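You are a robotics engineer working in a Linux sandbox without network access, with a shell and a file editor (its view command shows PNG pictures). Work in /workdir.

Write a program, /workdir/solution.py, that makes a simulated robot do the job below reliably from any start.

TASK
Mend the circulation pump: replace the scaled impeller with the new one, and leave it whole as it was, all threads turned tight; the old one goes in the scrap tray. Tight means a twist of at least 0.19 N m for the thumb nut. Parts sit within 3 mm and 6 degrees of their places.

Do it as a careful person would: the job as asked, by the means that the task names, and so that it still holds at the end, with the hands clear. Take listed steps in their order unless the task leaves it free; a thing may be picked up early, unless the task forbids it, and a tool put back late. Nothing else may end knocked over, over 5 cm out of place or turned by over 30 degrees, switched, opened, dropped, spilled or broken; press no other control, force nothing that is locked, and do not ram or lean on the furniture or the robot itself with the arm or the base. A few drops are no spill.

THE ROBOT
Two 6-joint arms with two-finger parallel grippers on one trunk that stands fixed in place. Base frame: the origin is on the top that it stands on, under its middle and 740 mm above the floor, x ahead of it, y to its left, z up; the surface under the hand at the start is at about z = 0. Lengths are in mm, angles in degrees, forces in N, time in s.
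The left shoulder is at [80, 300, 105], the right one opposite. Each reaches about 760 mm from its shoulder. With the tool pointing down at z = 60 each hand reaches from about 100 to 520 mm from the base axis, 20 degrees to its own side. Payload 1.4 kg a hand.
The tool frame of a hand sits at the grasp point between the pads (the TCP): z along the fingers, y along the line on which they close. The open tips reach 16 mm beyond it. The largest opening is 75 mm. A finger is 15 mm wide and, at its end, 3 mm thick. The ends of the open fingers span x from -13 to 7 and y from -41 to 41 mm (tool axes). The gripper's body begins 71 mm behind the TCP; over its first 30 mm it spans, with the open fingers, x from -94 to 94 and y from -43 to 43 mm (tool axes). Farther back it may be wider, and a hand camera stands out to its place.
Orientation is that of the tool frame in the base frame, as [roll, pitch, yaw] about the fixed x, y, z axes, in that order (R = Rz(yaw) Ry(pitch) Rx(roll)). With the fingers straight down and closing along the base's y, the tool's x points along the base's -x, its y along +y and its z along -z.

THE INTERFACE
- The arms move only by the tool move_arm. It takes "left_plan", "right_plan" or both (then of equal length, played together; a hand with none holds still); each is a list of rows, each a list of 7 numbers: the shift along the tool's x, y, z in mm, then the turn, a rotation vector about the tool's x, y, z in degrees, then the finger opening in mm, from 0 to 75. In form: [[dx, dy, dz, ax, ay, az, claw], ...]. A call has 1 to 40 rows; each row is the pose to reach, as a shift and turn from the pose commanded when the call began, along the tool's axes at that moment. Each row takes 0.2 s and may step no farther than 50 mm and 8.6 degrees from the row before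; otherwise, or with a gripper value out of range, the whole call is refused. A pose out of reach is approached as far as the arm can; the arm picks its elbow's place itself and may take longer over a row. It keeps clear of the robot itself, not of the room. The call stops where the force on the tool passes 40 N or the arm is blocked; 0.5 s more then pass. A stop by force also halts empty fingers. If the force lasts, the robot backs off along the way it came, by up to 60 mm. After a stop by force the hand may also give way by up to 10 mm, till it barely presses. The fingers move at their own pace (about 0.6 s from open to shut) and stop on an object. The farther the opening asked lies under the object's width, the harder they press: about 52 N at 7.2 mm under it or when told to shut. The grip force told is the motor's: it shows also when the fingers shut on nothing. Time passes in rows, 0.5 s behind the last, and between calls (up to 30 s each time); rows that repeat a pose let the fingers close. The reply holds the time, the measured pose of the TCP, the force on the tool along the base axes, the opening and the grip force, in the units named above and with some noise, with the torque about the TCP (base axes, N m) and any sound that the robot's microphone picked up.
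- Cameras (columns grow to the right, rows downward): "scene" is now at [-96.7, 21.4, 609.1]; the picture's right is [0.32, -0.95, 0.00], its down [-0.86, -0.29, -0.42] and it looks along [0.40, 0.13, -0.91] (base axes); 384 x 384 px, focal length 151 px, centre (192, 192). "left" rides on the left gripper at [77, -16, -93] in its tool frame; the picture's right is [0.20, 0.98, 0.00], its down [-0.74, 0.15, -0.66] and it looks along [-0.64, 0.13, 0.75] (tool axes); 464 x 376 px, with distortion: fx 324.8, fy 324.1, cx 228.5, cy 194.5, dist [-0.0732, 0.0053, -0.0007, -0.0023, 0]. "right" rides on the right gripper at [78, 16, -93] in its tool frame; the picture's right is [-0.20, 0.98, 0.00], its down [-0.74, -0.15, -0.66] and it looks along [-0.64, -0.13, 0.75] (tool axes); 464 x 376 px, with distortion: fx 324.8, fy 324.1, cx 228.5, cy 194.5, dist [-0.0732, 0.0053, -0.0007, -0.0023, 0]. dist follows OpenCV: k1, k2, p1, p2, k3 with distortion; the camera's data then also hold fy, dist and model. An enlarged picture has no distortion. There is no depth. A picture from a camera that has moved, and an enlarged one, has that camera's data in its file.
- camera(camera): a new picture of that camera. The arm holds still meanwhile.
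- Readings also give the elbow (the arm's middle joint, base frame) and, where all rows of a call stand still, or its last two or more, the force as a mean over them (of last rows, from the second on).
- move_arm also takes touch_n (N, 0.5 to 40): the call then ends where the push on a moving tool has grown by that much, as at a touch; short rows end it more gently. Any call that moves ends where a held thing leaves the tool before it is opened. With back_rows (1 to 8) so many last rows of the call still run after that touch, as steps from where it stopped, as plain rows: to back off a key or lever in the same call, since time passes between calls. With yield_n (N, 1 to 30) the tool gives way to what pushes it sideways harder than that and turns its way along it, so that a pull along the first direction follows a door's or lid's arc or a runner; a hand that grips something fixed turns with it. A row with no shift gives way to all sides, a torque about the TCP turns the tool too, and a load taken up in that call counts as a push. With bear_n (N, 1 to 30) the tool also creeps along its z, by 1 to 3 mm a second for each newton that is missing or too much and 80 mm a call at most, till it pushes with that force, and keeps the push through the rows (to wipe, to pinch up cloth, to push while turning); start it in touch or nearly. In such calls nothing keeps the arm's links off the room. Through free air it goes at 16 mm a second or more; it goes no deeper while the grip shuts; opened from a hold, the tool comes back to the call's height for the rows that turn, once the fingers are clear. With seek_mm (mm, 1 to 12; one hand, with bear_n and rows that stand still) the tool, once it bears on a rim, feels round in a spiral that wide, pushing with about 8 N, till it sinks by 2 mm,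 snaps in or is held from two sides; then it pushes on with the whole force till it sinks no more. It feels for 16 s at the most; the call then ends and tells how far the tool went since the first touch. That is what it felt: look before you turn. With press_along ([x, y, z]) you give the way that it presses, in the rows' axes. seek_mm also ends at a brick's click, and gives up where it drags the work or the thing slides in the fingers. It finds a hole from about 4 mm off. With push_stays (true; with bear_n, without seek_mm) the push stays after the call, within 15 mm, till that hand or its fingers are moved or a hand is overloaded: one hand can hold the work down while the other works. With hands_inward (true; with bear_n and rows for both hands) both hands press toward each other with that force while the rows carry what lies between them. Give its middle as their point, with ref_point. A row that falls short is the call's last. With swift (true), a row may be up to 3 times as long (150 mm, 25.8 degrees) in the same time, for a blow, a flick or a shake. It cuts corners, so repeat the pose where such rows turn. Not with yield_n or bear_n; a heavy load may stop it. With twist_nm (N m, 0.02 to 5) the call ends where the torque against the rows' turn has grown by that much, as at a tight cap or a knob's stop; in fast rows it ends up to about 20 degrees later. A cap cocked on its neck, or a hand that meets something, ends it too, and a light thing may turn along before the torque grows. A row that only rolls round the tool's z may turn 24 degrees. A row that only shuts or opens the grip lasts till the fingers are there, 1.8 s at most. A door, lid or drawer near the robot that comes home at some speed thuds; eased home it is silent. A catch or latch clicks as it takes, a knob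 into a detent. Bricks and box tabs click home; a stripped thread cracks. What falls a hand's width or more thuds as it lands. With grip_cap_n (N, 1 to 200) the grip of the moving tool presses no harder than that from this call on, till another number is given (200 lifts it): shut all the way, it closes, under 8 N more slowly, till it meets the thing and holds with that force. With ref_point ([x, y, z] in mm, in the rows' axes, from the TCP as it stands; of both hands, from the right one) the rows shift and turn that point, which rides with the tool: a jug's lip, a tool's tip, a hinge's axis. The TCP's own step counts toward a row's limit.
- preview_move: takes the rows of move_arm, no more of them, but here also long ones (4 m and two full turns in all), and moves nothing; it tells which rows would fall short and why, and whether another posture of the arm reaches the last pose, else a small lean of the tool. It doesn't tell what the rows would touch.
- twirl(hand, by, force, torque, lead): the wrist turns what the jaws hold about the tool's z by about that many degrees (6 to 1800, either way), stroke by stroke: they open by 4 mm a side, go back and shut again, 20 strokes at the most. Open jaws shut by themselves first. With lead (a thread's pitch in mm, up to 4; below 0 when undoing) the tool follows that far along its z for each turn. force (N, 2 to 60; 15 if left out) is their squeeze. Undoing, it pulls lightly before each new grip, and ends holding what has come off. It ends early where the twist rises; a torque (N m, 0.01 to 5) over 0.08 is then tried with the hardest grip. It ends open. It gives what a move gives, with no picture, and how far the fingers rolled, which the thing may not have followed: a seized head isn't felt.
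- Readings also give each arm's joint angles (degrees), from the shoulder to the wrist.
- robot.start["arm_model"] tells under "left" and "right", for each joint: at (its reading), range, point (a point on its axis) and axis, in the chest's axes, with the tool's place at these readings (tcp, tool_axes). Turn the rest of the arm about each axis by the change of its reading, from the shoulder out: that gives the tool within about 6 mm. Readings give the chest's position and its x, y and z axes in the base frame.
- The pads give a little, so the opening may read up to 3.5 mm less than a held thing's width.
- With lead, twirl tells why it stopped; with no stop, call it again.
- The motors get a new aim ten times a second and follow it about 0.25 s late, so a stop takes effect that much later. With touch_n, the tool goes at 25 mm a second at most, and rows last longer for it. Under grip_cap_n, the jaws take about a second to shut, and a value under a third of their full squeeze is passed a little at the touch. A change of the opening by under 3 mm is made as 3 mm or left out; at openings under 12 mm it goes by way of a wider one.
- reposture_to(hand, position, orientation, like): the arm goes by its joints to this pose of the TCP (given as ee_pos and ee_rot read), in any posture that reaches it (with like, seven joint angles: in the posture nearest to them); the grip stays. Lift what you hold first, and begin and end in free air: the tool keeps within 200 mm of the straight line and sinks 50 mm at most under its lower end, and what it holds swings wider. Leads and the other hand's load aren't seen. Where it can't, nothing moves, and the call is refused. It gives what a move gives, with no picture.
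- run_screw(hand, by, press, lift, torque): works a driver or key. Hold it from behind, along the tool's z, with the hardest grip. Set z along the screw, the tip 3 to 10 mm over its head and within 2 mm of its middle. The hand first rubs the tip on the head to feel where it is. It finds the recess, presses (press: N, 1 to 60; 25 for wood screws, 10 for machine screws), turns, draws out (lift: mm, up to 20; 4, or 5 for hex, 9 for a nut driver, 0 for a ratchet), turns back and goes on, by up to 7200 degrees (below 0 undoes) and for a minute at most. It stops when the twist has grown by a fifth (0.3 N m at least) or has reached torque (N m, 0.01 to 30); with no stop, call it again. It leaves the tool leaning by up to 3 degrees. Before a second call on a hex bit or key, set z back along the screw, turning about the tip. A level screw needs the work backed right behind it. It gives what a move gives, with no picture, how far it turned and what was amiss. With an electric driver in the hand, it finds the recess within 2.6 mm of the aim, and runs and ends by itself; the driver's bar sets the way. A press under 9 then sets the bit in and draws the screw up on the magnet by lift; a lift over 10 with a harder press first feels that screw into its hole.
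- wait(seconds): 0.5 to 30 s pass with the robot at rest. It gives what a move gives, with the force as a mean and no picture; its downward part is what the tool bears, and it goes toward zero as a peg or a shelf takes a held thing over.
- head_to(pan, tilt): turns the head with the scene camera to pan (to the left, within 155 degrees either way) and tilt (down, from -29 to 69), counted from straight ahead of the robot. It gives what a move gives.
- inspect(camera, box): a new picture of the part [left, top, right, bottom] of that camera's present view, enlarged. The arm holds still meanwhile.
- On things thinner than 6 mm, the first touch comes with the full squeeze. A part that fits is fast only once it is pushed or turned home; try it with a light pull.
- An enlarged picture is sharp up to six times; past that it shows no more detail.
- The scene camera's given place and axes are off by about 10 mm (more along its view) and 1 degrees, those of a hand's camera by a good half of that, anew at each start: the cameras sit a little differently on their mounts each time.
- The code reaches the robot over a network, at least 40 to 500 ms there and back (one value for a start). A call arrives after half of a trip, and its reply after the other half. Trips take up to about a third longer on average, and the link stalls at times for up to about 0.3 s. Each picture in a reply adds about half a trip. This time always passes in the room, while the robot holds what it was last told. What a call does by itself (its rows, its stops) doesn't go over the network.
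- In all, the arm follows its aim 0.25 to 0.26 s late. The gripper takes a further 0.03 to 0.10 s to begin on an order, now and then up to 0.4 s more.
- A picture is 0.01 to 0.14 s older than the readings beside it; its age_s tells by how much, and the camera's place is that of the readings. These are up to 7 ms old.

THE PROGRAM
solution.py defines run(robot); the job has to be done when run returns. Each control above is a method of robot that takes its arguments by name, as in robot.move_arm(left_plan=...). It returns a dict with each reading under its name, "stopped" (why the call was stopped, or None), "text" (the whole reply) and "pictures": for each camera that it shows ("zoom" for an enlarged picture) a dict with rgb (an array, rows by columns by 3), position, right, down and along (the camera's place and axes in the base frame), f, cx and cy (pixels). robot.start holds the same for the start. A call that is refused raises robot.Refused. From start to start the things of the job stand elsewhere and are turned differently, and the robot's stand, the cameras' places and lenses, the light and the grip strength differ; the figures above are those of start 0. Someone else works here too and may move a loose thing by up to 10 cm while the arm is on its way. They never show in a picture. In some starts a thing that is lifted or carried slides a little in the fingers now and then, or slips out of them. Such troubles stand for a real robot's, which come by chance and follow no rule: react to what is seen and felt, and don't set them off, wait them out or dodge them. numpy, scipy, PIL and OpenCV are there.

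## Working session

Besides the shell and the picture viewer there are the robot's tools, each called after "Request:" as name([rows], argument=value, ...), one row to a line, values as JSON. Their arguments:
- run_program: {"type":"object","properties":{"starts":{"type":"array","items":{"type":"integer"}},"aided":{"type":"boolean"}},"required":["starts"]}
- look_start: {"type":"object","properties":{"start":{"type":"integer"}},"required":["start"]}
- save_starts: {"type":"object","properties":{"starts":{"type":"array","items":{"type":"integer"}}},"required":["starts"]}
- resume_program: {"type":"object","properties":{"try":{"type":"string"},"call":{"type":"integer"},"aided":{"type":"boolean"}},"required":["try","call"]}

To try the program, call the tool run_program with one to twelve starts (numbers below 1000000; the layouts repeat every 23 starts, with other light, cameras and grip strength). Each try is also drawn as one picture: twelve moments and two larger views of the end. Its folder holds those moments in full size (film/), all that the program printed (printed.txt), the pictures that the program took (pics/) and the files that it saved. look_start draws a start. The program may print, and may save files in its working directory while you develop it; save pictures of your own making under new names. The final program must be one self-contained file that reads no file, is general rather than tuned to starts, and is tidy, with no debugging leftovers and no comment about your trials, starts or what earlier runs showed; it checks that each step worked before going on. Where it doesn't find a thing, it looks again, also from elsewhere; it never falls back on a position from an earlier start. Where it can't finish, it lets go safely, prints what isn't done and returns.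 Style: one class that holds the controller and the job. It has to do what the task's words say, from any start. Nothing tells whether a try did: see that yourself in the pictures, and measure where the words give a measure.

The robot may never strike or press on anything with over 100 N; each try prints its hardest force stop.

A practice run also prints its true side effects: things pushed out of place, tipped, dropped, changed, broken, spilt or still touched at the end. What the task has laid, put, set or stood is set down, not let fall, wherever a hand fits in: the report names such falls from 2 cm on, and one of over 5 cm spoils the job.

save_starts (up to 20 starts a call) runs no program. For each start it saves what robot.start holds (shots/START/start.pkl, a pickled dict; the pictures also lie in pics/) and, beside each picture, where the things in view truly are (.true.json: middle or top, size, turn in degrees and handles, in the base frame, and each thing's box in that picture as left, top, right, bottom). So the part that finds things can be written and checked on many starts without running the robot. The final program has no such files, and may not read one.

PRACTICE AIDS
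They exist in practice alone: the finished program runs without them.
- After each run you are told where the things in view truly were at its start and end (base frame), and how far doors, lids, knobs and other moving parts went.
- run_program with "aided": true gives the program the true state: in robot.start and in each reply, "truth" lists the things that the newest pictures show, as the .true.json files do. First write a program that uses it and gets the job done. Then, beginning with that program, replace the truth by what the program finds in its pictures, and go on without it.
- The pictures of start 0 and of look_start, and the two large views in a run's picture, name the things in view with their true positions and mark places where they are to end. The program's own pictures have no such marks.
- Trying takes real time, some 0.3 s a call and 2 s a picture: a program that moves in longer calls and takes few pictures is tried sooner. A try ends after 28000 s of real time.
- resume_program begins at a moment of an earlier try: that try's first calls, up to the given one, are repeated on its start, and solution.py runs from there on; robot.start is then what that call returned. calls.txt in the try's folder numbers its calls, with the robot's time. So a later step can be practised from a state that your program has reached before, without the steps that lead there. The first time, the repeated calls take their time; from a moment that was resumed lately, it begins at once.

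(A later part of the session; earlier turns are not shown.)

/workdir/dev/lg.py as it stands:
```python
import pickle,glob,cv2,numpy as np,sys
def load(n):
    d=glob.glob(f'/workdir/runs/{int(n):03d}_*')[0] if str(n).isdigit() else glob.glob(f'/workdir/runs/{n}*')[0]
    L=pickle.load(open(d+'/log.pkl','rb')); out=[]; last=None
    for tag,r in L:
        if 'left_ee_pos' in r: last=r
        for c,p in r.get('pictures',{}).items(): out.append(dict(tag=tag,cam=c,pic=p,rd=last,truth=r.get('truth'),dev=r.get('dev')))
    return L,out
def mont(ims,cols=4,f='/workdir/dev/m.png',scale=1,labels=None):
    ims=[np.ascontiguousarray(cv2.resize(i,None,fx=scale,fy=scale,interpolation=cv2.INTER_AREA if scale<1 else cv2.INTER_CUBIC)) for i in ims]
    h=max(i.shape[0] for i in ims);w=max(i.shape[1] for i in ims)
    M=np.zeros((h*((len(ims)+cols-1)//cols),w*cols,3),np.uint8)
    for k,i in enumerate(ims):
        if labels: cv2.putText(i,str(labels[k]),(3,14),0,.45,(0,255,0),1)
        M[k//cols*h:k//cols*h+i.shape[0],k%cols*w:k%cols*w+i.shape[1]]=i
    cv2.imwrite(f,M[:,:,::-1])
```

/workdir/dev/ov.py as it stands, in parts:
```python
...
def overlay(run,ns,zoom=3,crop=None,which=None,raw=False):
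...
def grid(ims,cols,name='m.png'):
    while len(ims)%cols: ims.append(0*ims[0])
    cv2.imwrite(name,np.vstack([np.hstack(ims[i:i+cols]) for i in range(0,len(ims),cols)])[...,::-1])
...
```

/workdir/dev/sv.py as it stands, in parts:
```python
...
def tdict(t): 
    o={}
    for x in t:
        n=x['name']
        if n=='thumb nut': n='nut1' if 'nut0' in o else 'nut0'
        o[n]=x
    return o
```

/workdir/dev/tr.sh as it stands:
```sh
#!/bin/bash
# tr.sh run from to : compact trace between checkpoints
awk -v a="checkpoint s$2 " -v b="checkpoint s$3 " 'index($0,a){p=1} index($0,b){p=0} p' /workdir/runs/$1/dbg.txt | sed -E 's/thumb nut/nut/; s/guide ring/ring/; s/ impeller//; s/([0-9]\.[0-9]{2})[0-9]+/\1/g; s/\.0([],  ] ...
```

```bash
cd /workdir/dev; ./tr.sh 019_start5 10 11 | cut -c1-200 | head -60
```

```text
== checkpoint s10 730 1015.8
> take nut/bench pump call 730 t 1015.8
 fit 733 nut 0.83 [-0.1 -0.4 0.2 0.1 0.2 -0. ]
 < sight nut/bench True r201 az43 z43.1 s1 t0 w39.6 F[0,1.3,0.7]  [215,435,8] t0 y-178 err [0. 5.8 2.2]
< take r201 az42 z14.3 s2 t0 w39.6 F[0,0.3,1.2]  [215,435,8] t0 y-178 err [0. 5.8 2.2]
> take nut/bench pump call 735 t 1025.3
 fit 738 nut 0.89 [ 0.8 -2.1 -2.9 0.2 -0.2 0. ]
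 < sight nut/bench True r202 az42 z43.7 s-28 t0 w39.6 F[-0.8,0.8,1.1]  [215,435,8] t0 y-178 err [ 2.1 6.6 -0.7]
< take r203 az42 z11.4 s-28 t0 w39.6 F[0.6,-0.4,1.6]  [215,435,8] t0 y-178 err [ 2.1 6.6 -0.7]
> take nut/bench pump call 740 t 1032.6
 fit 743 nut 0.88 [0.5 1.5 1.4 0. 0.1 0. ]
 < sight nut/bench True r203 az42 z40.9 s32 t1 w39.6 F[-0.7,0.5,0.3]  [215,435,8] t0 y-178 err [0.7 7.1 0.7]
< take r202 az43 z11.8 s32 t0 w39.6 F[-1.3,-2.5,-0.5]  [215,435,8] t0 y-178 err [0.7 7.1 0.7]
> take nut/bench pump call 745 t 1040.9
 fit 748 nut 0.84 [-0.7 -0.1 0.1 -0.1 -0.3 -0. ]
 < sight nut/bench True r203 az43 z41.5 s-58 t0 w39.6 F[-1.1,0,0.8]  [215,435,8] t0 y-178 err [0.8 6.4 0.8]
 fit 754 nut 0.34 [ 5.3 -4.2 1.2 -0.1 0.1 -0. ]
 fit 754 nut 0.34 [ 5.5 -3.5 1.3 -2.6 2. -0. ]
 scan [(0.39,[214,449],90),(0.23,[222,451],90),(0.22,[206,453],90),(0.17,[208,443],90)]
 fit 754 nut 0.50 [ 1.5 -13.2 -2.3 0.1 -0.1 0. ]
 fit 754 nut 0.51 [ 1.6 -9.1 2.6 3.9 -6.2 -0. ]
 < sight nut/bench False r209 az42 z9.9 s-60 t0 w39.6 F[-0.9,-1,-0.7]  [219,441,13] t90 y163 err [-3.2 0.4 -4.2]
 > search nut/bench call 755 t 1055.6
 < glance 70 r190 az42 z158 s-1 t3 w74.4 F[-0.8,-0.2,-0.9] 
 scan [(0.62,[222,449],90),(0.46,[214,445],90),(0.3,[212,453],90),(0.28,[388,429],90)]
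 < glance r190 az43 z158.1 s-0 t3 w74.4 F[0.8,0.5,-0.6] 
 scan [(0.61,[222,449],90),(0.45,[214,445],90),(0.33,[214,455],90),(0.18,[224,457],90)]
 fit 759 nut 0.52 [ 0.8 2. 2.6 -0.1 0. 0. ]
 fit 759 nut 0.59 [-1. 3.4 6.7 3.7 9.6 -0. ]
 fit 759 nut 0.52 [ 4.5 -5.6 3. -0.1 0. 0. ]
 fit 759 nut 0.59 [ 2.7 -4.3 7.6 4. 9.9 0. ]
 fit 759 nut 0.53 [-5.4 -5.7 2.7 -0.1 0. 0. ]
 fit 759 nut 0.57 [-7.2 -4.4 7.3 3.9 10.6 0.1]
 < glance r190 az43 z158.3 s-0 t3 w74.4 F[0,-0.3,-0.6] 
 scan [(0.63,[222,449],90),(0.49,[214,447],90),(0.31,[212,455],90),(0.25,[220,441],90)]
 fit 761 nut 0.52 [ 0.8 2.5 1.9 -0.1 0.1 0. ]
 fit 761 nut 0.56 [ 0.1 3. 3.9 -0.6 10.7 0. ]
 fit 761 nut 0.52 [ 2.7 -5.4 2.2 -0.1 0.1 0. ]
 fit 761 nut 0.60 [ 2.2 -5. 3.2 -11.8 -1.3 0. ]
 fit 761 nut 0.52 [-5.1 -7.5 2. -0.1 0.1 0. ]
 fit 761 nut 0.56 [-5.9 -7. 3.9 0.2 11.4 0. ]
 < glance r189 az45 z158.4 s-0 t3 w74.4 F[0.1,0.4,-0.4] 
 scan [(0.62,[220,449],90),(0.45,[212,447],90),(0.37,[214,455],90),(0.25,[228,451],90)]
 fit 763 nut 0.49 [ 0.6 1.1 3. -0. -0. 0. ]
 fit 763 nut 0.63 [ 3.2 -3.3 -4.2 14.4 -8.9 -0. ]
 fit 763 nut 0.49 [ 2.7 -6.9 0.2 -0.1 0. 0. ]
 fit 763 nut 0.60 [ 2.4 -7.3 0.7 -12. 4.2 0. ]
 fit 763 nut 0.44 [-5.4 -4.8 1.4 -0.1 -0.1 0. ]
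 fit 763 nut 0.63 [ -2.3 -10. -5.8 12.7 -10.2 0. ]
 < search r189 az45 z158.4 s-0 t3 w74.4 F[0.1,0.4,-0.4]  [219,441,13] t90 y163 err [ 3. 13.5 -10.5]
< take r189 az45 z158.4 s-0 t3 w74.4 F[0.1,0.4,-0.4]  [219,441,13] t90 y163 err [ 3. 13.5 -10.5]
> take nut/bench pump call 763 t 1065.5
```

```bash
cd /workdir/dev; cat sv.py; python - <<'E'
from sv import *
np.set_printoptions(suppress=True,precision=1,linewidth=200)
L=pickle.load(open('/workdir/runs/019_start5/log.pkl','rb'))
print(L[0][1]['arm_model']['left']['range'])
for tag,r in L:
    if 730<=r['n']<=755 and 'left_ee_pos' in r:
        print(r['n'],np.array(tag[1].get('left_plan',[])),r['left_ee_pos'],r['left_ee_rot'],r['left_joint angles'],r['left_force'])
E
grep -n "set_down\|let_go" /workdir/runs/019_start5/dbg.txt | cut -c1-200 | head -8
```

```text
import sys;sys.path.insert(0,'..')
import glob
exec(compile(''.join(open(f).read() for f in sorted(glob.glob('p[0-9].py'))),'all.py','exec'))
open('all.py','w').write(''.join(open(f).read() for f in sorted(glob.glob('p[0-9].py'))))
from lg import *
np.set_printoptions(suppress=True,precision=2,linewidth=170)
def folder(i): return [d.split('/')[-1] for d in sorted(glob.glob(f'/workdir/runs/01[45]_start{i}'))][0]
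def job(i):
    class R: start=pickle.load(open(f'/workdir/shots/{i%23 if i>39 else i}/start.pkl','rb'))
    return Job(R)
def loadrun(name):
    L=pickle.load(open(f'/workdir/runs/{name}/log.pkl','rb')); out=[]; last=None
    for tag,r in L:
        if 'left_ee_pos' in r: last=r
        for c,p in r.get('pictures',{}).items():
            if p['rgb'].ndim<3: p['rgb']=cv2.imdecode(p['rgb'],1)
            out.append(dict(n=r.get('n'),tag=tag,cam=c,pic=p,rd=last,truth=r.get('truth'),dev=r.get('dev')))
    return L,out
def hand(j,p):
    d=p['dev']; j.mount=d['mount']; j.state=dict(p['rd'],left_gripper_width=d['width'])
    j.call=lambda *a,**k: dict(pictures=dict(left=p['pic'])); j.tool=lambda: d['tool']
    pic=Job.snap(j); del j.call, j.tool
    return pic
def tdict(t): 
    o={}
    for x in t:
        n=x['name']
        if n=='thumb nut': n='nut1' if 'nut0' in o else 'nut0'
        o[n]=x
    return o
[[-148.0, 173.0], [-88.0, 118.0], [0.0, 0.0], [2.0, 175.0], [-88.0, 88.0], [2.0, 178.0], [-118.0, 118.0]]
732 [ 278.3 -106.1   84.9    0.6    0.7 -116.7   40. ] [210.9, 429.4, 54.1] [-177.9, -1.2, -135.8] [-42.7, -2.9, 0.0, 124.0, 60.0, 87.9, 1.5] [0.0, 1.3, 0.7]
734 [-0.5  0.2 11.8  0.  -0.1  0.  40. ] [211.1, 429.1, 41.7] [-177.7, -1.0, -135.3] [-42.8, -2.1, 0.0, 126.2, 56.8, 87.7, 1.9] [0.0, -0.1, 0.9]
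735 [-0.4  0.7 16.6  0.  -0.  -0.  40. ] [211.1, 428.8, 25.2] [-177.8, -1.0, -135.1] [-42.8, -0.7, 0.0, 129.0, 52.7, 87.8, 2.1] [0.0, 0.3, 1.2]
737 [  1.2  -0.5 -27.8  -0.1   0.2  30.1  40. ] [211.0, 429.1, 53.9] [-177.5, 0.1, -165.5] [-37.5, -4.1, 0.0, 124.9, 60.0, 87.7, -23.0] [-0.8, 0.8, 1.1]
739 [-2.2  1.  15.  -0.4  0.   0.  40. ] [213.1, 429.6, 38.4] [-178.0, 0.4, -165.6] [-37.0, -2.8, 0.0, 127.5, 55.8, 88.0, -22.7] [-0.2, 0.1, 0.1]
740 [-0.   0.7 16.6  0.   0.  -0.  40. ] [212.3, 429.0, 21.5] [-177.8, 0.0, -165.2] [-37.2, -1.0, 0.0, 130.0, 51.8, 88.0, -22.4] [0.6, -0.4, 1.6]
742 [ -1.8  -1.6 -30.1   0.2  -0.4 -59.8  40. ] [214.2, 429.7, 52.5] [-178.6, -1.4, -105.9] [-47.3, -4.0, 0.0, 125.5, 59.2, 88.1, 26.9] [-0.7, 0.5, 0.3]
744 [-0.4  1.8 10.5  0.3  0.2 -0.  40. ] [212.6, 429.7, 41.1] [-178.4, -1.5, -105.6] [-47.8, -3.4, 0.0, 127.6, 56.4, 87.9, 26.6] [0.5, -0.1, 1.1]
745 [-0.6  0.5 16.6 -0.   0.  -0.  40. ] [212.3, 429.6, 23.4] [-178.6, -2.0, -105.5] [-47.9, -1.4, 0.0, 130.2, 52.3, 87.8, 26.6] [-1.3, -2.5, -0.5]
747 [  1.4   1.7 -26.5  -0.2   0.7  89.6  40. ] [209.6, 431.3, 51.0] [-177.9, 1.2, 164.8] [-33.6, -6.8, 0.0, 127.9, 59.7, 87.7, -48.8] [-1.1, 0.0, 0.8]
749 [-0.1 -0.2 12.  -0.4  0.1  0.  40. ] [210.6, 429.2, 39.0] [-178.2, 1.1, 164.7] [-32.9, -6.1, 0.0, 130.2, 56.5, 87.9, -48.2] [0.2, -1.1, 1.1]
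750 [ 0.3  0.6 16.6 -0.  -0.   0.  40. ] [211.0, 433.4, 23.8] [-179.4, 0.8, 164.8] [-32.9, -4.7, 0.0, 132.7, 51.9, 89.0, -48.1] [-0.6, 1.4, 1.3]
751 [-3.2  1.5  2.7  0.9 -0.1  1.2 40. ] [212.0, 430.8, 18.5] [-177.7, 0.9, 163.6] [-32.9, -3.3, 0.0, 132.7, 51.7, 87.8, -49.4] [-0.3, 0.1, 0.3]
752 [-2.1  3.1 -0.7 -0.2 -0.   0.5 40. ] [213.9, 432.2, 18.2] [-177.6, 0.8, 163.4] [-33.0, -2.6, 0.0, 132.2, 51.8, 87.8, -49.6] [-0.2, 0.3, -0.7]
753 [-1.2  1.9 -0.9 -0.2 -0.1  0.4 40. ] [216.4, 433.4, 19.2] [-177.6, 1.0, 162.8] [-32.8, -2.3, 0.0, 131.6, 51.9, 87.7, -50.0] [-0.9, -1.0, -0.7]
755 [ -0.6  -2.4 -29.8   0.4  -0.   -0.   40. ] [216.1, 431.5, 47.6] [-177.4, 0.8, 162.7] [-32.5, -4.9, 0.0, 127.1, 59.2, 87.7, -49.9] [-0.3, 0.0, -0.9]
75:> set_down thumb nut/hand bench call 105 t 195.5
79:   < let_go bench  r309 az30 z36.1 s1 t6 w40.0 F[0.3, 0.1, -0.6] | true [330.0, 449.0, 8.0] tilt 0 yaw 178.0 err [1.6 7.4 0.9]
81:< set_down   r309 az30 z36.1 s1 t6 w40.0 F[0.3, 0.1, -0.6] | true [330.0, 449.0, 8.0] tilt 0 yaw 178.0 err [1.3 7.7 0.7]
130:> set_down thumb nut/hand bench call 188 t 330.5
134:   < let_go bench  r208 az42 z36.4 s-0 t0 w39.6 F[-0.2, -0.8, -1.6] | true [215.0, 435.0, 8.0] tilt 0 yaw -178.0 err [0.8 6.5 0.8]
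136:< set_down   r208 az42 z36.4 s-0 t0 w39.6 F[-0.2, -0.8, -1.6] | true [215.0, 435.0, 8.0] tilt 0 yaw -178.0 err [-0.4  5.8  2. ]
147:> set_down cover/hand bench call 218 t 369.1
151:   < let_go bench  r270 az14 z65.4 s29 t11 w56.4 F[-1.4, -1.1, -3.5] | true [319.0, 358.0, 23.0] tilt 0 yaw -59.0 err [2.3 7.2 0.7]
```

```bash
cd /workdir/dev; python - <<'E'
from ov import *
a=overlay('019_start5',[441],2)+overlay('019_start3',[538],2)
b=overlay('019_start5',[441],2,raw=True)+overlay('019_start3',[538],2,raw=True)
grid(a+b,2)
E
```

```text
(no output)
```

View /workdir/dev/m.png

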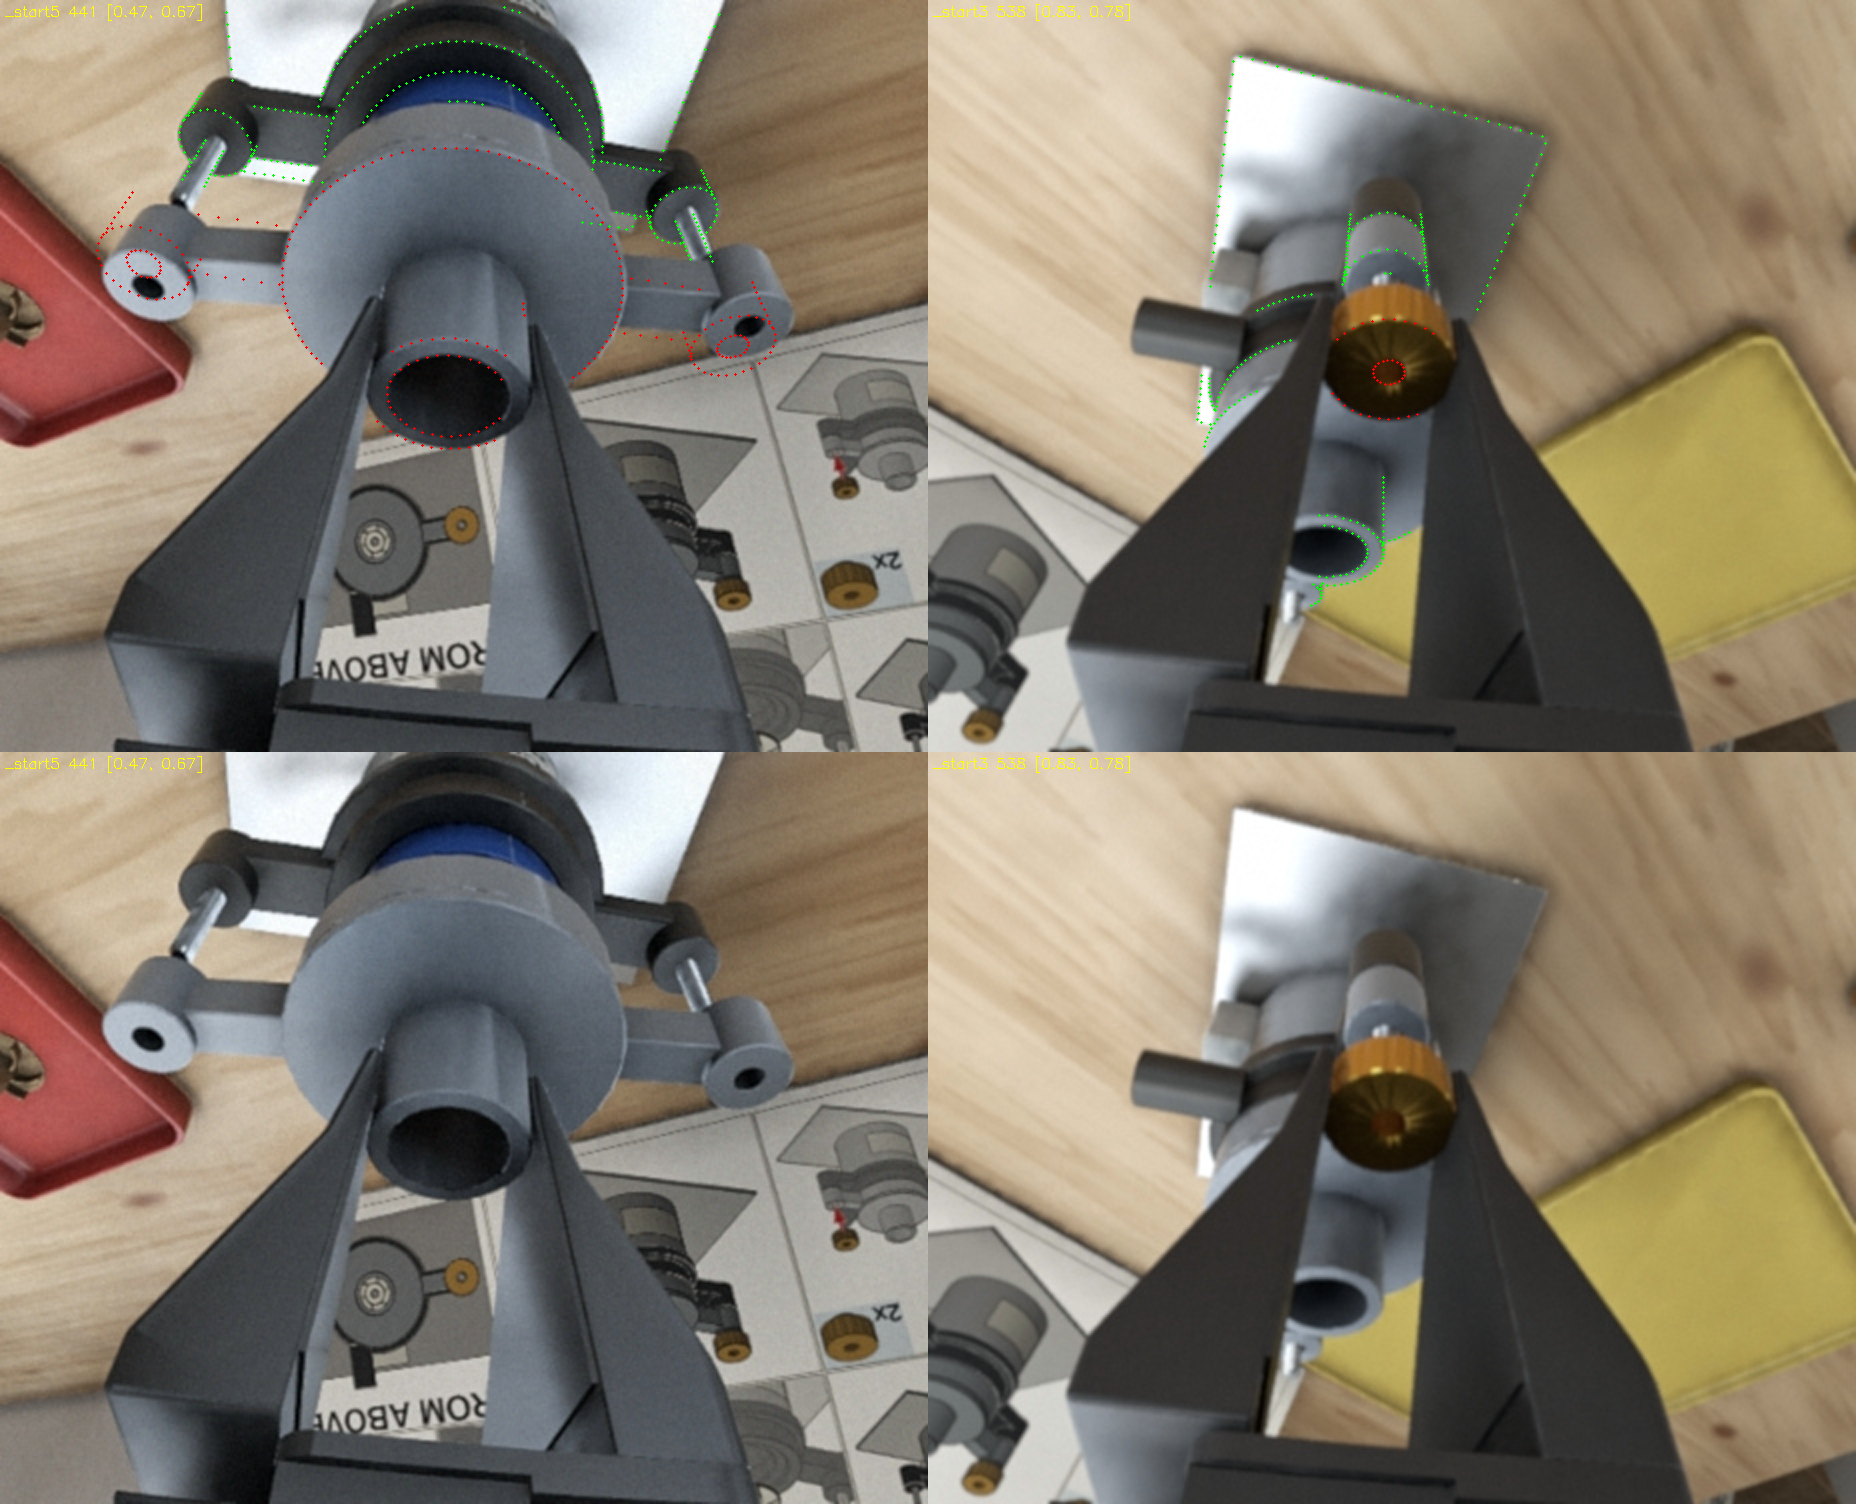

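```bash
cd /workdir/dev; grep -h "^   !" /workdir/runs/019_start{5,6,4,16}/dbg.txt | cut -c1-330; python - <<'E'
from sv import *
np.set_printoptions(suppress=True,precision=1,linewidth=200)
L=pickle.load(open('/workdir/runs/019_start5/log.pkl','rb'))
for tag,r in L:
    if 712<=r['n']<=732 and 'left_ee_pos' in r:
        print(r['n'],np.array(tag[1].get('left_plan',[])),r['left_ee_pos'],r['left_ee_rot'],r['left_joint angles'][-1],r['left_force'],r['left_moment'], r['stopped'] or '')
E
```

```text
   ! 716 997.7 stopped in row 11 (left hand): the torque grew by the amount asked; the commanded pose is now the measured one []
   ! 595 759.1 stopped in row 5 (left hand): the torque grew by the amount asked; the commanded pose is now the measured one []
   ! 619 787.0 None ["left hand out of reach, approached as far as the arm can row 3 (row 3: the arm would meet the robot's body; short by 8.0 mm and 1.0 degrees)"]
   ! 744 953.6 stopped in row 8 (left hand): the torque grew by the amount asked; the commanded pose is now the measured one []
   ! 370 603.3 stopped in row 6 (left hand): the held thing left the tool; the commanded pose is now the measured one ['heard thud']
   ! 557 884.8 stopped in row 11 (left hand): the torque grew by the amount asked; the commanded pose is now the measured one []
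   ! 656 1056.1 stopped in row 11 (left hand): the torque grew by the amount asked; the commanded pose is now the measured one []
   ! 452 673.0 stopped in row 4 (left hand): the held thing left the tool; the commanded pose is now the measured one []
   ! 595 878.3 stopped in row 11 (left hand): the torque grew by the amount asked; the commanded pose is now the measured one []
   ! 697 1037.5 stopped in row 11 (left hand): the torque grew by the amount asked; the commanded pose is now the measured one []
712 [  -3.     0.8    3.9    0.3   -0.7 -130.    21. ] [396.9, 200.6, 117.1] [-178.9, 2.1, 50.3] -107.3 [0.9, -0.2, 2.1] [-0.18, -0.33, 0.07] 
713 [ -0.7  -0.7  -0.6  -0.   -0.  -55.   40. ] [396.0, 199.6, 119.7] [-178.3, 1.1, 104.0] -54.5 [-2.7, 0.5, -0.4] [0.03, -0.05, -0.04] 
715 [  -3.     1.4   -2.3    0.7   -0.4 -175.    21. ] [397.4, 196.1, 120.4] [177.8, -1.5, -81.0] 108.2 [1.3, -1.1, -0.1] [0.02, -0.14, 0.01] 
716 [  -3.     0.8    3.7    0.3   -0.7 -130.    21. ] [394.0, 197.8, 117.1] [-178.7, 2.7, 70.7] -86.5 [-0.6, 0.7, -0.1] [0.1, 0.05, -0.46] stopped in row 11 (left hand): the torque grew by the amount asked; the commanded pose is now the measured one
717 [  2.2  -0.4  -1.5  -0.4   0.7 -34.   40. ] [395.0, 199.0, 119.4] [-177.9, 1.2, 105.9] -52.7 [-1.7, 1.2, -1.5] [0.0, -0.02, -0.02] 
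719 [-0.  0.  0.  0.  0.  0. 21.] [395.0, 198.9, 119.8] [-177.9, 1.1, 106.0] -52.5 [-2.3, 1.0, -0.8] [-0.03, 0.0, -0.06] 
720 [ 0.1  0.3 -0.2  0.   0.   6.  21. ] [395.0, 198.4, 119.9] [-177.9, 1.5, 101.6] -56.7 [0.2, -1.4, 1.1] [0.07, 0.05, 0.13] 
721 [ 0.   0.1  0.1  0.   0.   6.  21. ] [395.1, 197.7, 119.6] [-178.2, 1.8, 97.0] -61.0 [2.6, -1.9, 3.1] [-0.02, 0.1, 0.28] 
722 [ 0.   0.1  0.1  0.   0.   6.  21. ] [394.9, 197.4, 119.5] [-178.3, 2.2, 91.9] -65.8 [1.1, -1.3, 2.2] [-0.1, -0.26, 0.4] 
723 [ 0.   0.1  0.1  0.   0.   6.  21. ] [394.8, 198.8, 119.3] [-178.4, 2.2, 85.0] -72.6 [-1.6, -0.9, 0.9] [-0.08, -0.21, 0.31] 
724 [ 0.   0.1  0.1  0.   0.   6.  21. ] [394.8, 199.3, 119.1] [-178.7, 2.2, 79.1] -78.3 [1.2, 0.3, 1.5] [-0.05, -0.08, 0.27] 
725 [ 0.   0.1  0.   0.   0.   6.  21. ] [394.9, 198.8, 118.9] [-178.6, 2.5, 72.0] -85.3 [1.5, 0.4, 2.3] [-0.06, -0.02, 0.14] 
726 [ 0.   0.1  0.  -0.  -0.   6.  21. ] [394.9, 198.9, 118.9] [-179.1, 2.9, 66.7] -90.6 [1.2, -1.2, 1.8] [-0.1, -0.19, 0.21] 
727 [ 0.   0.1  0.  -0.  -0.   6.  21. ] [394.6, 198.5, 118.8] [-179.2, 2.9, 61.2] -96.1 [0.9, -1.0, 2.0] [-0.11, -0.15, 0.39] 
728 [ -0.6  -0.6  -0.6  -0.   -0.  -48.   40. ] [394.4, 199.4, 119.9] [-178.0, 1.1, 106.1] -52.4 [-2.4, 1.5, -0.9] [-0.03, 0.0, 0.01] 
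729 [ -1.   -1.9 -30.8  -2.6  -1.8  -1.3  40. ] [394.7, 198.8, 145.9] [180.0, 2.5, 107.8] -50.6 [3.9, -2.1, 1.9] [-0.02, -0.02, 0.0] 
732 [ 278.3 -106.1   84.9    0.6    0.7 -116.7   40. ] [210.9, 429.4, 54.1] [-177.9, -1.2, -135.8] 1.5 [0.0, 1.3, 0.7] [-0.05, 0.0, -0.03] 
```

```bash
cd /workdir/dev; ./tr.sh 019_start4 7 8 | grep -v scan | cut -c1-170 | head -48; echo; ./tr.sh 019_start16 8 9 | grep -v scan | cut -c1-170 | head -34
```

```text
== checkpoint s7 353 579.8
> take ring/bench pump call 353 t 579.8
 fit 356 ring 0.88 [ 1.2 0.1 -0.2 0.1 -0.5 0. ]
 < sight ring/bench True r209 az38 z39.3 s0 t0 w74.7 F[0.3,0.4,1.1]  [224,430,9] t0 y-93 err [ 1.5 -0.6 -0.7]
 fit 362 ring 0.92 [-0. 0.5 0.3 0.2 -0.4 -0. ]
 < sight ring/bench True r210 az38 z11.3 s-0 t0 w74.7 F[-0.5,-1.4,-0.3]  [224,430,9] t0 y-93 err [ 1. -0.6 -0.4]
 fit 369 ring 0.80 [-0. 0.1 0.1 -0.1 -0. 0. ]
 < watch True r209 az38 z41.1 s-1 t0 w56.7 F[0.1,-0.6,-0.9]  [223,430,37] t0 y-93 err [ 1.4 -0.8 0.2]
< take r209 az38 z41.1 s-1 t0 w56.7 F[0.1,-0.6,-0.9]  [223,430,37] t0 y-93 err [ 1.4 -0.8 0.2]
> insert ring/hand call 369 t 600.8
 ! 370 603.3 stopped in row 6 (left hand): the held thing left the tool; the commanded pose is now the measured one ['heard thud']
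 > lose call 371 t 603.3
 < let_go bench r217 az24 z160.9 s-1 t3 w75 F[-0.7,0,-1.2]  [212,419,9] t0 y-81 err [ 46.4 -33. 124.1]
 > search ring/bench call 373 t 607.0
 < glance 70 r190 az24 z141.7 s-0 t0 w75 F[1.4,0.3,1] 
 < glance r190 az37 z142.1 s0 t0 w75 F[0.6,-1.1,-0.7] 
 fit 377 ring 0.91 [ 1. -0.2 -1.1 0.3 -0.1 -0. ]
 < search r190 az37 z142.1 s0 t0 w75 F[0.6,-1.1,-0.7]  [212,419,9] t0 y-81 err [ 2.8 -0. -1.6]
 < lose r190 az37 z142.1 s0 t0 w75 F[0.6,-1.1,-0.7]  [212,419,9] t0 y-81 err [ 2.8 -0. -1.6]
 < watch False r190 az37 z142.1 s0 t0 w75 F[0.6,-1.1,-0.7]  [212,419,9] t0 y-81 err [ 2.8 -0. -1.6]
< insert r190 az37 z142.1 s0 t0 w75 F[0.6,-1.1,-0.7]  [212,419,9] t0 y-81 err [ 2.8 -0. -1.6]
> take ring/bench pump call 377 t 610.6
 fit 380 ring 0.88 [-0.1 -0.5 1.4 0.2 -0.5 0. ]
 < sight ring/bench True r197 az38 z38.5 s-0 t0 w75 F[-2.5,-0.6,0.5]  [212,419,9] t0 y-81 err [ 3.3 -0.2 -0.2]
 fit 385 ring 0.89 [-0.6 1.5 -0.3 0.4 -0.2 -0. ]
 < sight ring/bench True r196 az37 z12.2 s0 t1 w75 F[0.4,-0.2,-0.7]  [212,419,9] t0 y-81 err [ 1.7 -0.3 -0.5]
 fit 389 ring 0.81 [ 0.3 -0.2 -0.1 -0.2 -0.1 0. ]
 < watch True r191 az38 z38.1 s-0 t1 w56.7 F[-0.2,-1,-1.5]  [210,419,35] t0 y-81 err [ 1.4 -1.2 0.3]
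< take r191 az38 z38.1 s-0 t1 w56.7 F[-0.2,-1,-1.5]  [210,419,35] t0 y-81 err [ 1.4 -1.2 0.3]
> insert ring/hand call 389 t 624.6
 fit 391 ring 0.88 [ 0.2 -0.1 0. 0.1 0. -0. ]
 fit 391 pump16 0.72 [-0.6 -0.6 0.3 0. 0.1 -0. ]
 < watch True r233 az-6 z132.1 s15 t1 w56.7 F[-1.9,0.5,-1.4]  [291,280,130] t1 y-109 err [ 1.2 -2.6 -0.6]
 fit 396 ring 0.87 [ 0.1 -0. 0.3 0.3 0. 0. ]
 fit 396 pump16 0.78 [ 0.1 -0. 0.4 -0.1 -0. 0.2]
 < watch True r235 az-6 z110.6 s15 t0 w56.7 F[0.2,0.3,0.6]  [293,278,108] t0 y-110 err [ 1.1 -3.1 0.2]
 fit 401 ring 0.86 [ 0.1 -0. 0.4 0.3 0.1 0. ]
 fit 401 pump16 0.79 [ 0.1 0.7 -0. -0.1 0. 0.2]
 < watch True r236 az-6 z96.8 s15 t0 w56.7 F[-0.7,0.4,-0.7]  [294,277,95] t1 y-110 err [ 0.5 -2. -0.6]
 fit 406 ring 0.86 [ 0. -0. 0.4 0.4 0.1 -0. ]
 fit 406 pump16 0.81 [ 0.4 0.4 0.2 -0.1 0. 0.2]
 < watch True r236 az-6 z97 s15 t0 w56.7 F[0.3,-0.4,-0.5]  [294,277,95] t1 y-110 err [ 0.6 -1.4 -0.3]
 fit 409 ring 0.86 [ 0. -0. 0.4 0.4 0.1 -0. ]
 fit 409 pump16 0.79 [ 0.3 -0. -0. -0.1 0.1 0. ]
 < watch True r235 az-6 z97.5 s15 t1 w56.7 F[0.6,-0.2,-0.1]  [293,278,95] t1 y-109 err [ 1.2 -2. 0.2]
 < slide_to 4 0.38 r235 az-6 z90.6 s15 t1 w56.7 F[0.8,0.5,-0.3]  [292,278,88] t1 y-109 err [ 1.6 -2. 0.3]
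 < slide_to 8 -0.62 r234 az-6 z90.1 s15 t1 w56.7 F[-2.2,0.1,-0.6]  [292,278,88] t1 y-109 err [ 1.2 -2. -0.2]
 < let_go pump r234 az-6 z115.8 s16 t1 w74.7 F[0.7,-1.2,-0.3]  [292,278,88] t0 y-109 err [ 2.4 -1.6 -0.2] rise -0.1

== checkpoint s8 437 652.9
> take cover/bench pump call 437 t 652.9
 fit 440 cover 0.83 [-0.3 0.2 0.2 -0.7 -0.1 0.3]
 < sight cover/bench True r392 az66 z81.7 s-1 t2 w56.1 F[0.2,0.6,1.7]  [226,650,27] t0 y-19 err [-6.7 5. 6.4]
 fit 446 cover 0.74 [ 0. 0.6 -0.2 -0.8 -0.2 -0.2]
 < sight cover/bench True r389 az66 z41.6 s0 t0 w56.1 F[-0.5,-0.1,-0.1]  [226,650,27] t0 y-19 err [-7. 4.4 6.2]
 ! 452 673 stopped in row 4 (left hand): the held thing left the tool; the commanded pose is now the measured one []
 > lose call 453 t 673.0
 < let_go bench r386 az66 z107.4 s0 t1 w56.1 F[-1.5,-1.6,-1.2]  [225,648,27] t0 y-18 err [-6.1 5.4 33.9]
 > search cover/bench call 455 t 676.3
 < glance 70 r319 az66 z140.8 s-0 t0 w75 F[-0.6,-2.9,-1.6] 
 < glance r338 az66 z144.2 s-0 t3 w75 F[0.3,-2.5,-1.6] 
 fit 459 cover 0.83 [-1.4 3.5 5.2 -0.9 -0.4 1.2]
 < search r338 az66 z144.2 s-0 t3 w75 F[0.3,-2.5,-1.6]  [225,648,27] t0 y-18 err [-5.9 4.3 5.7]
 < lose r338 az66 z144.2 s-0 t3 w75 F[0.3,-2.5,-1.6]  [225,648,27] t0 y-18 err [-5.9 4.3 5.7]
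 < watch False r338 az66 z144.2 s-0 t3 w75 F[0.3,-2.5,-1.6]  [225,648,27] t0 y-18 err [-5.9 4.3 5.7]
< take r338 az66 z144.2 s-0 t3 w75 F[0.3,-2.5,-1.6]  [225,648,27] t0 y-18 err [-5.9 4.3 5.7]
> take cover/bench pump call 459 t 680.4
 fit 462 cover 0.82 [-0. -0.5 1.8 -0.9 -0.1 -0.2]
 < sight cover/bench True r388 az66 z82 s-0 t1 w56.1 F[0.9,1.9,0.6]  [225,648,27] t0 y-18 err [-5.7 4.7 7.5]
 fit 468 cover 0.75 [ 0.7 0.9 -1.7 -1. -0.2 0.1]
 < sight cover/bench True r388 az66 z43.5 s-0 t1 w56.1 F[1,1.9,0.1]  [225,648,27] t0 y-18 err [-6.6 4.1 5.9]
 fit 475 cover 0.75 [-0. -0.3 0.2 -0.2 0.1 -0. ]
 < watch True r385 az66 z69.4 s-0 t1 w30.9 F[-0.2,-0.6,-1.7]  [225,647,54] t0 y-18 err [-6.3 3.9 6. ]
< take r385 az66 z69.4 s-0 t1 w30.9 F[-0.2,-0.6,-1.7]  [225,647,54] t0 y-18 err [-6.3 3.9 6. ]
> insert cover/hand call 475 t 698.6
 fit 477 cover 0.68 [ 0.1 -0.1 0.4 -0.1 0.2 0.1]
 fit 477 pump17 0.73 [-1.2 -0.4 -0.3 0.2 -0.1 -0.3]
 < watch True r187 az35 z155 s-31 t1 w30.9 F[1.6,0.5,-0.2]  [217,406,146] t0 y-79 err [-4. 1. -0.3]
 fit 482 cover 0.68 [ 0.1 -0.2 0.4 -0.2 0.2 0.2]
 fit 482 pump17 0.76 [ 0.6 0.7 -0.1 0.2 -0.1 0.4]
 < watch True r185 az35 z154.7 s-31 t1 w30.9 F[-0.7,-0.1,-2.4]  [216,404,145] t1 y-80 err [-4.7 2.2 0.4]
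 fit 487 cover 0.69 [ 0.1 -0.2 0.4 -0.1 0.1 0.2]
 fit 487 pump17 0.73 [ 0.2 -0.2 0. 0. -0.1 -0.2]
```

```bash
cd /workdir/dev; ./tr.sh 019_start22 10 11 | grep -v "scan\|fit .*pump" | cut -c1-190 | sed -n '22,75p'; python - <<'E'
from sv import *
np.set_printoptions(suppress=True,precision=1,linewidth=200)
L=pickle.load(open('/workdir/runs/019_start3/log.pkl','rb'))
for tag,r in L:
    if 74<=r['n']<=118 and 'left_ee_pos' in r:
        t=tdict(r.get('truth',[]))
        print(r['n'],np.array(tag[1].get('left_plan',[]))[5:],r['left_gripper_width'],r['left_gripper_force'],r['left_force'],r['left_moment'], [(t[k]['centre'],t[k]['yaw'],t[k]['tilt']) for k in('nut0','nut1') if k in t and t[k]['centre'][0]<340])
E
```

```text
 < let_go pump r380 az-12 z151.6 s0 t7 w40.5 F[-3.5,0.4,-2.8]  [438,236,115] t0 y64 err [ -5.9 -13.9 2.6] rise 8.9
 fit 616 nut 0.41 [-0.2 0. 1.2 -0.2 -0.1 -0. ]
 fit 616 nut 0.76 [ 0.3 -0.3 2.6 -0. 0.4 -0. ]
 fit 616 nut 0.73 [ 0.5 -0.3 -0.2 -0. 0.3 -0. ]
 fit 616 nut 0.73 [ 0.6 -0.2 -3.1 -0. 0.2 -0. ]
 fit 616 nut 0.37 [ 0.2 -0.2 1.2 0.2 -0. -0. ]
 < gauge nut/pump r380 az-12 z151.6 s0 t7 w40.5 F[-3.5,0.4,-2.8]  [438,236,115] t0 y64 err [ -7.2 -14.6 1.6] rise 5.6
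< insert r380 az-12 z151.6 s0 t7 w40.5 F[-3.5,0.4,-2.8]  [438,236,115] t0 y64 err [ -7.2 -14.6 2.1] rise 6.0
> screw nut/pump 36 call 616 t 811.3
 > straddle nut/pump call 616 t 811.3
 < plan_strokes nut/pump (6,-115,115) r380 az-12 z151.6 s0 t7 w40.5 F[-3.5,0.4,-2.8]  [438,236,115] t0 y64 err [ -7.2 -14.6 2.1] rise 6.0
 < sight nut/pump True r380 az-12 z148.4 s95 t7 w40.5 F[3.3,-1.6,2.7]  [438,236,115] t0 y64 err [ -5.9 -11.9 0.2] rise 6.0
 < sight nut/pump True r380 az-11 z117.1 s95 t6 w40.5 F[1.1,-0.8,0.2]  [438,236,115] t0 y64 err [ -6.5 -11.9 0.5] rise 6.0
 < straddle (6,-115,95,115) r379 az-11 z117.1 s95 t7 w40.5 F[-0.1,-0.7,-0.4]  [438,236,115] t0 y64 err [ -6.5 -11.9 0.5] rise 6.0
 < stroke nut/pump 6 115 95 -115 21.14 221.44 r381 az-12 z117.9 s95 t7 w39.7 F[-2.4,1.2,-1.9]  [438,236,114] t0 y-164 err [ -6.7 -13.3 0.6] rise 5.4
 < stroke nut/pump 6 115 95 -115 21.14 221.42 r381 az-12 z116.7 s95 t6 w40.5 F[1.3,-0.5,0.2]  [438,236,114] t0 y-23 err [ -6.5 -11.8 0.2] rise 4.8
 < stroke nut/pump 6 115 95 -115 21.14 221.56 r381 az-12 z116.2 s95 t6 w39.9 F[-0.5,-0.1,-0.5]  [438,236,113] t0 y116 err [ -6.8 -12. 0.4] rise 4.2
 < stroke nut/pump 6 115 95 -115 21.14 221.31 r380 az-12 z115.3 s95 t6 w39.7 F[5.5,-1.5,1.1]  [438,236,113] t0 y-105 err [ -6. -12.6 0.1] rise 3.5
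 < stroke nut/pump 6 115 95 -115 21.14 221.56 r382 az-12 z115 s95 t6 w39.9 F[1.4,-0.2,0.4]  [438,236,112] t0 y31 err [ -6.6 -12.3 0.3] rise 2.9
 < stroke nut/pump 6 115 95 -115 21.14 221.48 r381 az-12 z114.1 s95 t7 w39.7 F[-0.7,1,-0.3]  [438,236,111] t0 y167 err [ -6.2 -12.5 0.7] rise 2.3
 < stroke nut/pump 6 115 95 -115 21.14 221.56 r381 az-12 z114.3 s95 t6 w39.7 F[3.1,0.3,0.7]  [438,236,111] t0 y-52 err [ -6.7 -12.3 0.1] rise 1.7
 < stroke nut/pump 6 115 95 -115 21.14 221.18 r380 az-12 z112.9 s95 t6 w39.9 F[4,-0.7,1.6]  [438,236,110] t0 y87 err [ -6.5 -12.4 0.4] rise 1.1
 < stroke nut/pump 6 115 95 -115 21.14 221.77 r382 az-12 z113.3 s95 t6 w39.7 F[2.3,-0.2,0.6]  [438,236,109] t0 y-135 err [ -6.3 -12.2 0.7] rise 0.5
 ! 664 901.2 stopped in row 10 (left hand): the torque grew by the amount asked; the commanded pose is now the measured one []
 < stroke nut/pump 6 115 95 -115 21.14 179.48 r381 az-12 z110.8 s97 t6 w40.3 F[-2,-0.4,-0.4]  [438,236,109] t0 y49 err [ -6.5 -12.3 0.4] rise 0.0
 > tighten nut/pump 6 95 21.14 call 666 t 904.1
 twists [(-0.08,37.2),(0.29,37.5),(0.24,33.3),(0.1,31.4),(0.28,30.4),(0.42,31.4),(0.35,31.9),(0.16,33.7),(0.23,33.5)]
 < tighten True r379 az-12 z110.6 s97 t6 w39.9 F[4.3,-0.5,2]  [438,236,109] t0 y46 err [ -6.5 -12.3 0.4] rise 0.0
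 fit 678 nut 0.91 [-0.6 0.6 2.6 -0.4 -0.1 0. ]
 fit 678 nut 0.88 [-0.6 0.7 -0.4 -0.3 -0.1 -0. ]
 fit 678 nut 0.89 [-0.6 0.7 -3.3 -0.2 -0.1 -0. ]
 fit 678 nut 0.40 [-0.2 0. 0. -0.1 0.4 0. ]
 fit 678 nut 0.32 [-0.2 0.1 0.7 -0.2 0.2 -0. ]
 < gauge nut/pump r379 az-12 z138.4 s99 t7 w39.9 F[0.8,0.4,-0.2]  [438,236,109] t0 y46 err [ -6.5 -13.8 2.6] rise 2.6
< screw True r379 az-12 z138.4 s99 t7 w39.9 F[0.8,0.4,-0.2]  [438,236,109] t0 y46 err [ -6.5 -13.8 2.6] rise 2.6
> unscrew nut/pump 20 call 680 t 919.2
 > straddle nut/pump call 680 t 919.2
 < plan_strokes nut/pump (6,-115,115) r379 az-12 z138.4 s99 t7 w39.9 F[0.8,0.4,-0.2]  [438,236,109] t0 y46 err [ -6.5 -13.8 2.6] rise 2.6
 < sight nut/pump True r379 az-12 z142.9 s92 t7 w39.9 F[1.4,-0.1,0.7]  [438,236,109] t0 y46 err [ -5.8 -14.9 2.8] rise 2.6
 < sight nut/pump True r380 az-12 z113.4 s90 t7 w39.9 F[-0.8,0.2,-0.8]  [438,236,109] t0 y46 err [ -7. -16.3 2. ] rise 2.6
 < straddle (6,-115,90,115) r380 az-12 z111.6 s89 t7 w39.9 F[-0.1,0.2,-0.5]  [438,236,109] t0 y46 err [ -7. -16.3 2. ] rise 2.6
 < stroke nut/pump 6 -115 90 115 20 221.57 r378 az-12 z114.6 s90 t6 w40.3 F[-2.9,1,-1.7]  [438,236,110] t0 y-91 err [ -7.2 -15.4 1.9] rise 3.2
 < stroke nut/pump 6 -115 90 115 20 221.62 r378 az-12 z117.2 s90 t6 w39.9 F[-0.5,0.5,-0.5]  [438,236,110] t0 y129 err [ -6.8 -15.3 2.6] rise 3.8
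 < stroke nut/pump 6 -115 90 115 20 221.19 r378 az-12 z116.1 s90 t6 w39.7 F[-1.6,0.5,-1]  [438,236,111] t0 y-8 err [ -6.6 -15.1 2.3] rise 4.4
 < stroke nut/pump 6 -115 90 115 20 221.43 r379 az-12 z116.9 s90 t6 w39.7 F[-3.3,1.1,-1.5]  [438,236,111] t0 y-145 err [ -6.5 -14.6 3.1] rise 5.0
 < stroke nut/pump 6 -115 90 115 20 221.49 r378 az-12 z117.9 s90 t6 w39.9 F[-0.9,0,-1.9]  [438,236,112] t0 y75 err [ -6.5 -15.5 2.3] rise 5.7
 < stroke nut/pump 6 -115 90 115 20 221.45 r379 az-12 z117.4 s90 t6 w40.3 F[-5.2,1.5,-2.5]  [438,236,113] t0 y-64 err [ -6.6 -15.8 1.6] rise 6.0
 < stroke nut/pump 6 -115 90 115 20 221.37 r379 az-12 z117.6 s90 t6 w39.7 F[-3.4,0.6,-0.4]  [438,236,113] t0 y157 err [ -6.3 -15.5 1.9] rise 6.0
 fit 722 nut 0.36 [-0.3 0.2 -1.3 0. -0.1 -0. ]
 fit 722 nut 0.91 [-0.3 0.5 3.5 -0.5 0.1 0. ]
 fit 722 nut 0.89 [-0.3 0.6 0.6 -0.5 0.1 0. ]
 fit 722 nut 0.88 [-0.3 0.7 -2.3 -0.4 0.1 -0. ]
 fit 722 nut 0.41 [-0.1 0.1 0.7 -0. 0.8 0. ]
 < gauge nut/pump r380 az-12 z144.6 s90 t6 w39.7 F[0.3,0.2,-0.6]  [438,236,113] t0 y157 err [ -6.4 -14.8 2.5] rise 6.5
74 [115.  20.] 24.4 34.7 [0.5, -0.9, 0.0] [-0.04, 0.0, -0.01] [([322.0, 267.0, 114.0], 135.0, 0)]
75 [130.  20.] 24.4 34.3 [2.7, 0.9, 2.1] [0.1, 0.21, -0.07] [([322.0, 267.0, 115.0], 4.0, 0)]
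76 [115.  40.] 40.4 0.0 [-1.2, 0.8, -1.0] [0.02, 0.03, 0.03] [([322.0, 267.0, 115.0], 5.0, 0)]
78 [115.  20.] 24.8 44.9 [2.0, -0.2, 0.6] [0.01, 0.08, 0.06] [([322.0, 267.0, 114.0], -9.0, 0)]
79 [130.  20.] 24.6 44.4 [1.7, 0.3, 1.2] [0.03, -0.04, -0.05] [([323.0, 267.0, 115.0], -140.0, 1)]
80 [115.  40.] 39.6 0.1 [1.8, 0.7, 0.1] [-0.06, 0.0, 0.04] [([323.0, 267.0, 115.0], -140.0, 0)]
82 [115.  20.] 24.8 46.0 [1.0, -0.3, -0.1] [-0.09, -0.14, -0.03] [([322.0, 267.0, 115.0], -154.0, 0)]
83 [130.  20.] 18.4 0.0 [-1.9, 1.4, -0.6] [0.01, -0.01, -0.03] [([322.0, 266.0, 115.0], -161.0, 0)]
84 [23. 40.] 40.4 0.1 [-0.1, 0.2, 0.2] [-0.01, -0.03, 0.01] [([322.0, 266.0, 115.0], -161.0, 0)]
86 [-0.4 40. ] 40.4 0.1 [-1.9, 0.3, -0.8] [0.01, -0.02, -0.01] [([322.0, 266.0, 115.0], -161.0, 0)]
88 [ 0.4 40. ] 40.4 0.0 [0.4, -0.4, 1.9] [0.02, 0.02, 0.03] [([322.0, 266.0, 115.0], -161.0, 0)]
90 [-0. 40.] 40.4 0.1 [0.9, -0.5, 0.6] [0.01, 0.01, 0.02] [([322.0, 266.0, 115.0], -161.0, 0)]
91 [-0. 40.] 40.4 0.0 [1.5, 0.0, 1.9] [0.01, -0.02, 0.04] [([322.0, 266.0, 115.0], -161.0, 0)]
92 [-0.2 40. ] 40.4 0.1 [0.3, 0.5, 0.8] [0.0, 0.02, 0.0] [([322.0, 266.0, 115.0], -161.0, 0)]
93 [-0.2 40. ] 40.4 0.0 [1.3, -0.6, 1.1] [0.01, 0.05, -0.02] [([322.0, 266.0, 115.0], -161.0, 0)]
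95 [-0.2 40. ] 40.4 0.1 [1.5, -1.4, 1.1] [-0.01, -0.04, 0.03] [([322.0, 266.0, 115.0], -161.0, 0)]
96 [-0. 40.] 40.4 0.0 [0.3, -0.5, -0.4] [0.01, 0.02, 0.0] [([322.0, 266.0, 115.0], -161.0, 0)]
97 [-0.1 40. ] 40.4 0.0 [2.0, 0.1, -0.3] [-0.03, 0.06, -0.01] [([322.0, 266.0, 115.0], -161.0, 0)]
98 [ 0.1 40. ] 40.4 0.1 [-1.4, -0.1, -0.5] [-0.02, -0.01, 0.01] [([322.0, 266.0, 115.0], -161.0, 0)]
99 [115.   18.5] 24.6 56.8 [-0.4, 0.5, -0.2] [0.0, 0.02, 0.02] [([322.0, 266.0, 115.0], -162.0, 0)]
100 [130.   18.5] 24.2 55.4 [1.3, 0.7, 1.3] [0.06, 0.01, -0.45] [([322.0, 266.0, 115.0], -152.0, 0)]
101 [115.  40.] 40.2 0.1 [-1.0, 1.7, -1.1] [0.02, -0.04, 0.03] [([322.0, 266.0, 115.0], -152.0, 0)]
103 [115.4  18.5] 24.6 57.0 [1.5, 0.8, 0.1] [-0.14, -0.12, 0.07] [([322.0, 266.0, 115.0], -158.0, 0)]
104 [130.   18.5] 24.2 54.2 [4.9, 1.5, 2.0] [-0.04, 0.16, -0.44] [([322.0, 265.0, 115.0], -152.0, 0)]
105 [115.  40.] 40.2 0.0 [-1.9, 0.5, -1.3] [0.03, -0.04, 0.01] [([322.0, 265.0, 115.0], -152.0, 0)]
107 [115.1  18.5] 24.6 57.6 [2.1, -0.3, 1.6] [-0.02, 0.02, 0.03] [([322.0, 265.0, 115.0], -161.0, 0)]
108 [130.   18.5] 24.2 54.8 [2.8, 1.9, 1.6] [-0.03, 0.09, -0.45] [([322.0, 265.0, 115.0], -151.0, 0)]
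109 [115.  40.] 40.2 0.1 [-1.6, 0.5, -0.6] [0.03, 0.01, 0.02] [([322.0, 265.0, 115.0], -151.0, 0)]
111 [115.1  18.5] 24.4 57.0 [0.7, -0.4, 0.9] [0.03, 0.18, 0.05] [([322.0, 265.0, 115.0], -162.0, 0)]
112 [130.   18.5] 24.2 55.2 [-0.5, 0.5, -0.8] [0.0, -0.06, -0.38] [([322.0, 264.0, 115.0], -151.0, 0)]
113 [115.  40.] 40.2 0.0 [-3.4, 0.5, -1.3] [-0.01, 0.01, 0.04] [([322.0, 264.0, 115.0], -152.0, 0)]
115 [115.2  18.5] 24.4 57.0 [1.4, 0.0, 0.8] [-0.04, 0.03, 0.1] [([322.0, 264.0, 115.0], -163.0, 0)]
116 [130.   18.5] 24.4 57.0 [2.0, 0.9, 0.1] [-0.03, -0.04, -0.04] [([322.0, 264.0, 115.0], 66.0, 1)]
117 [115.  40.] 39.6 0.1 [-0.4, 0.7, -0.4] [-0.02, 0.03, -0.02] [([322.0, 264.0, 115.0], 66.0, 0)]
```

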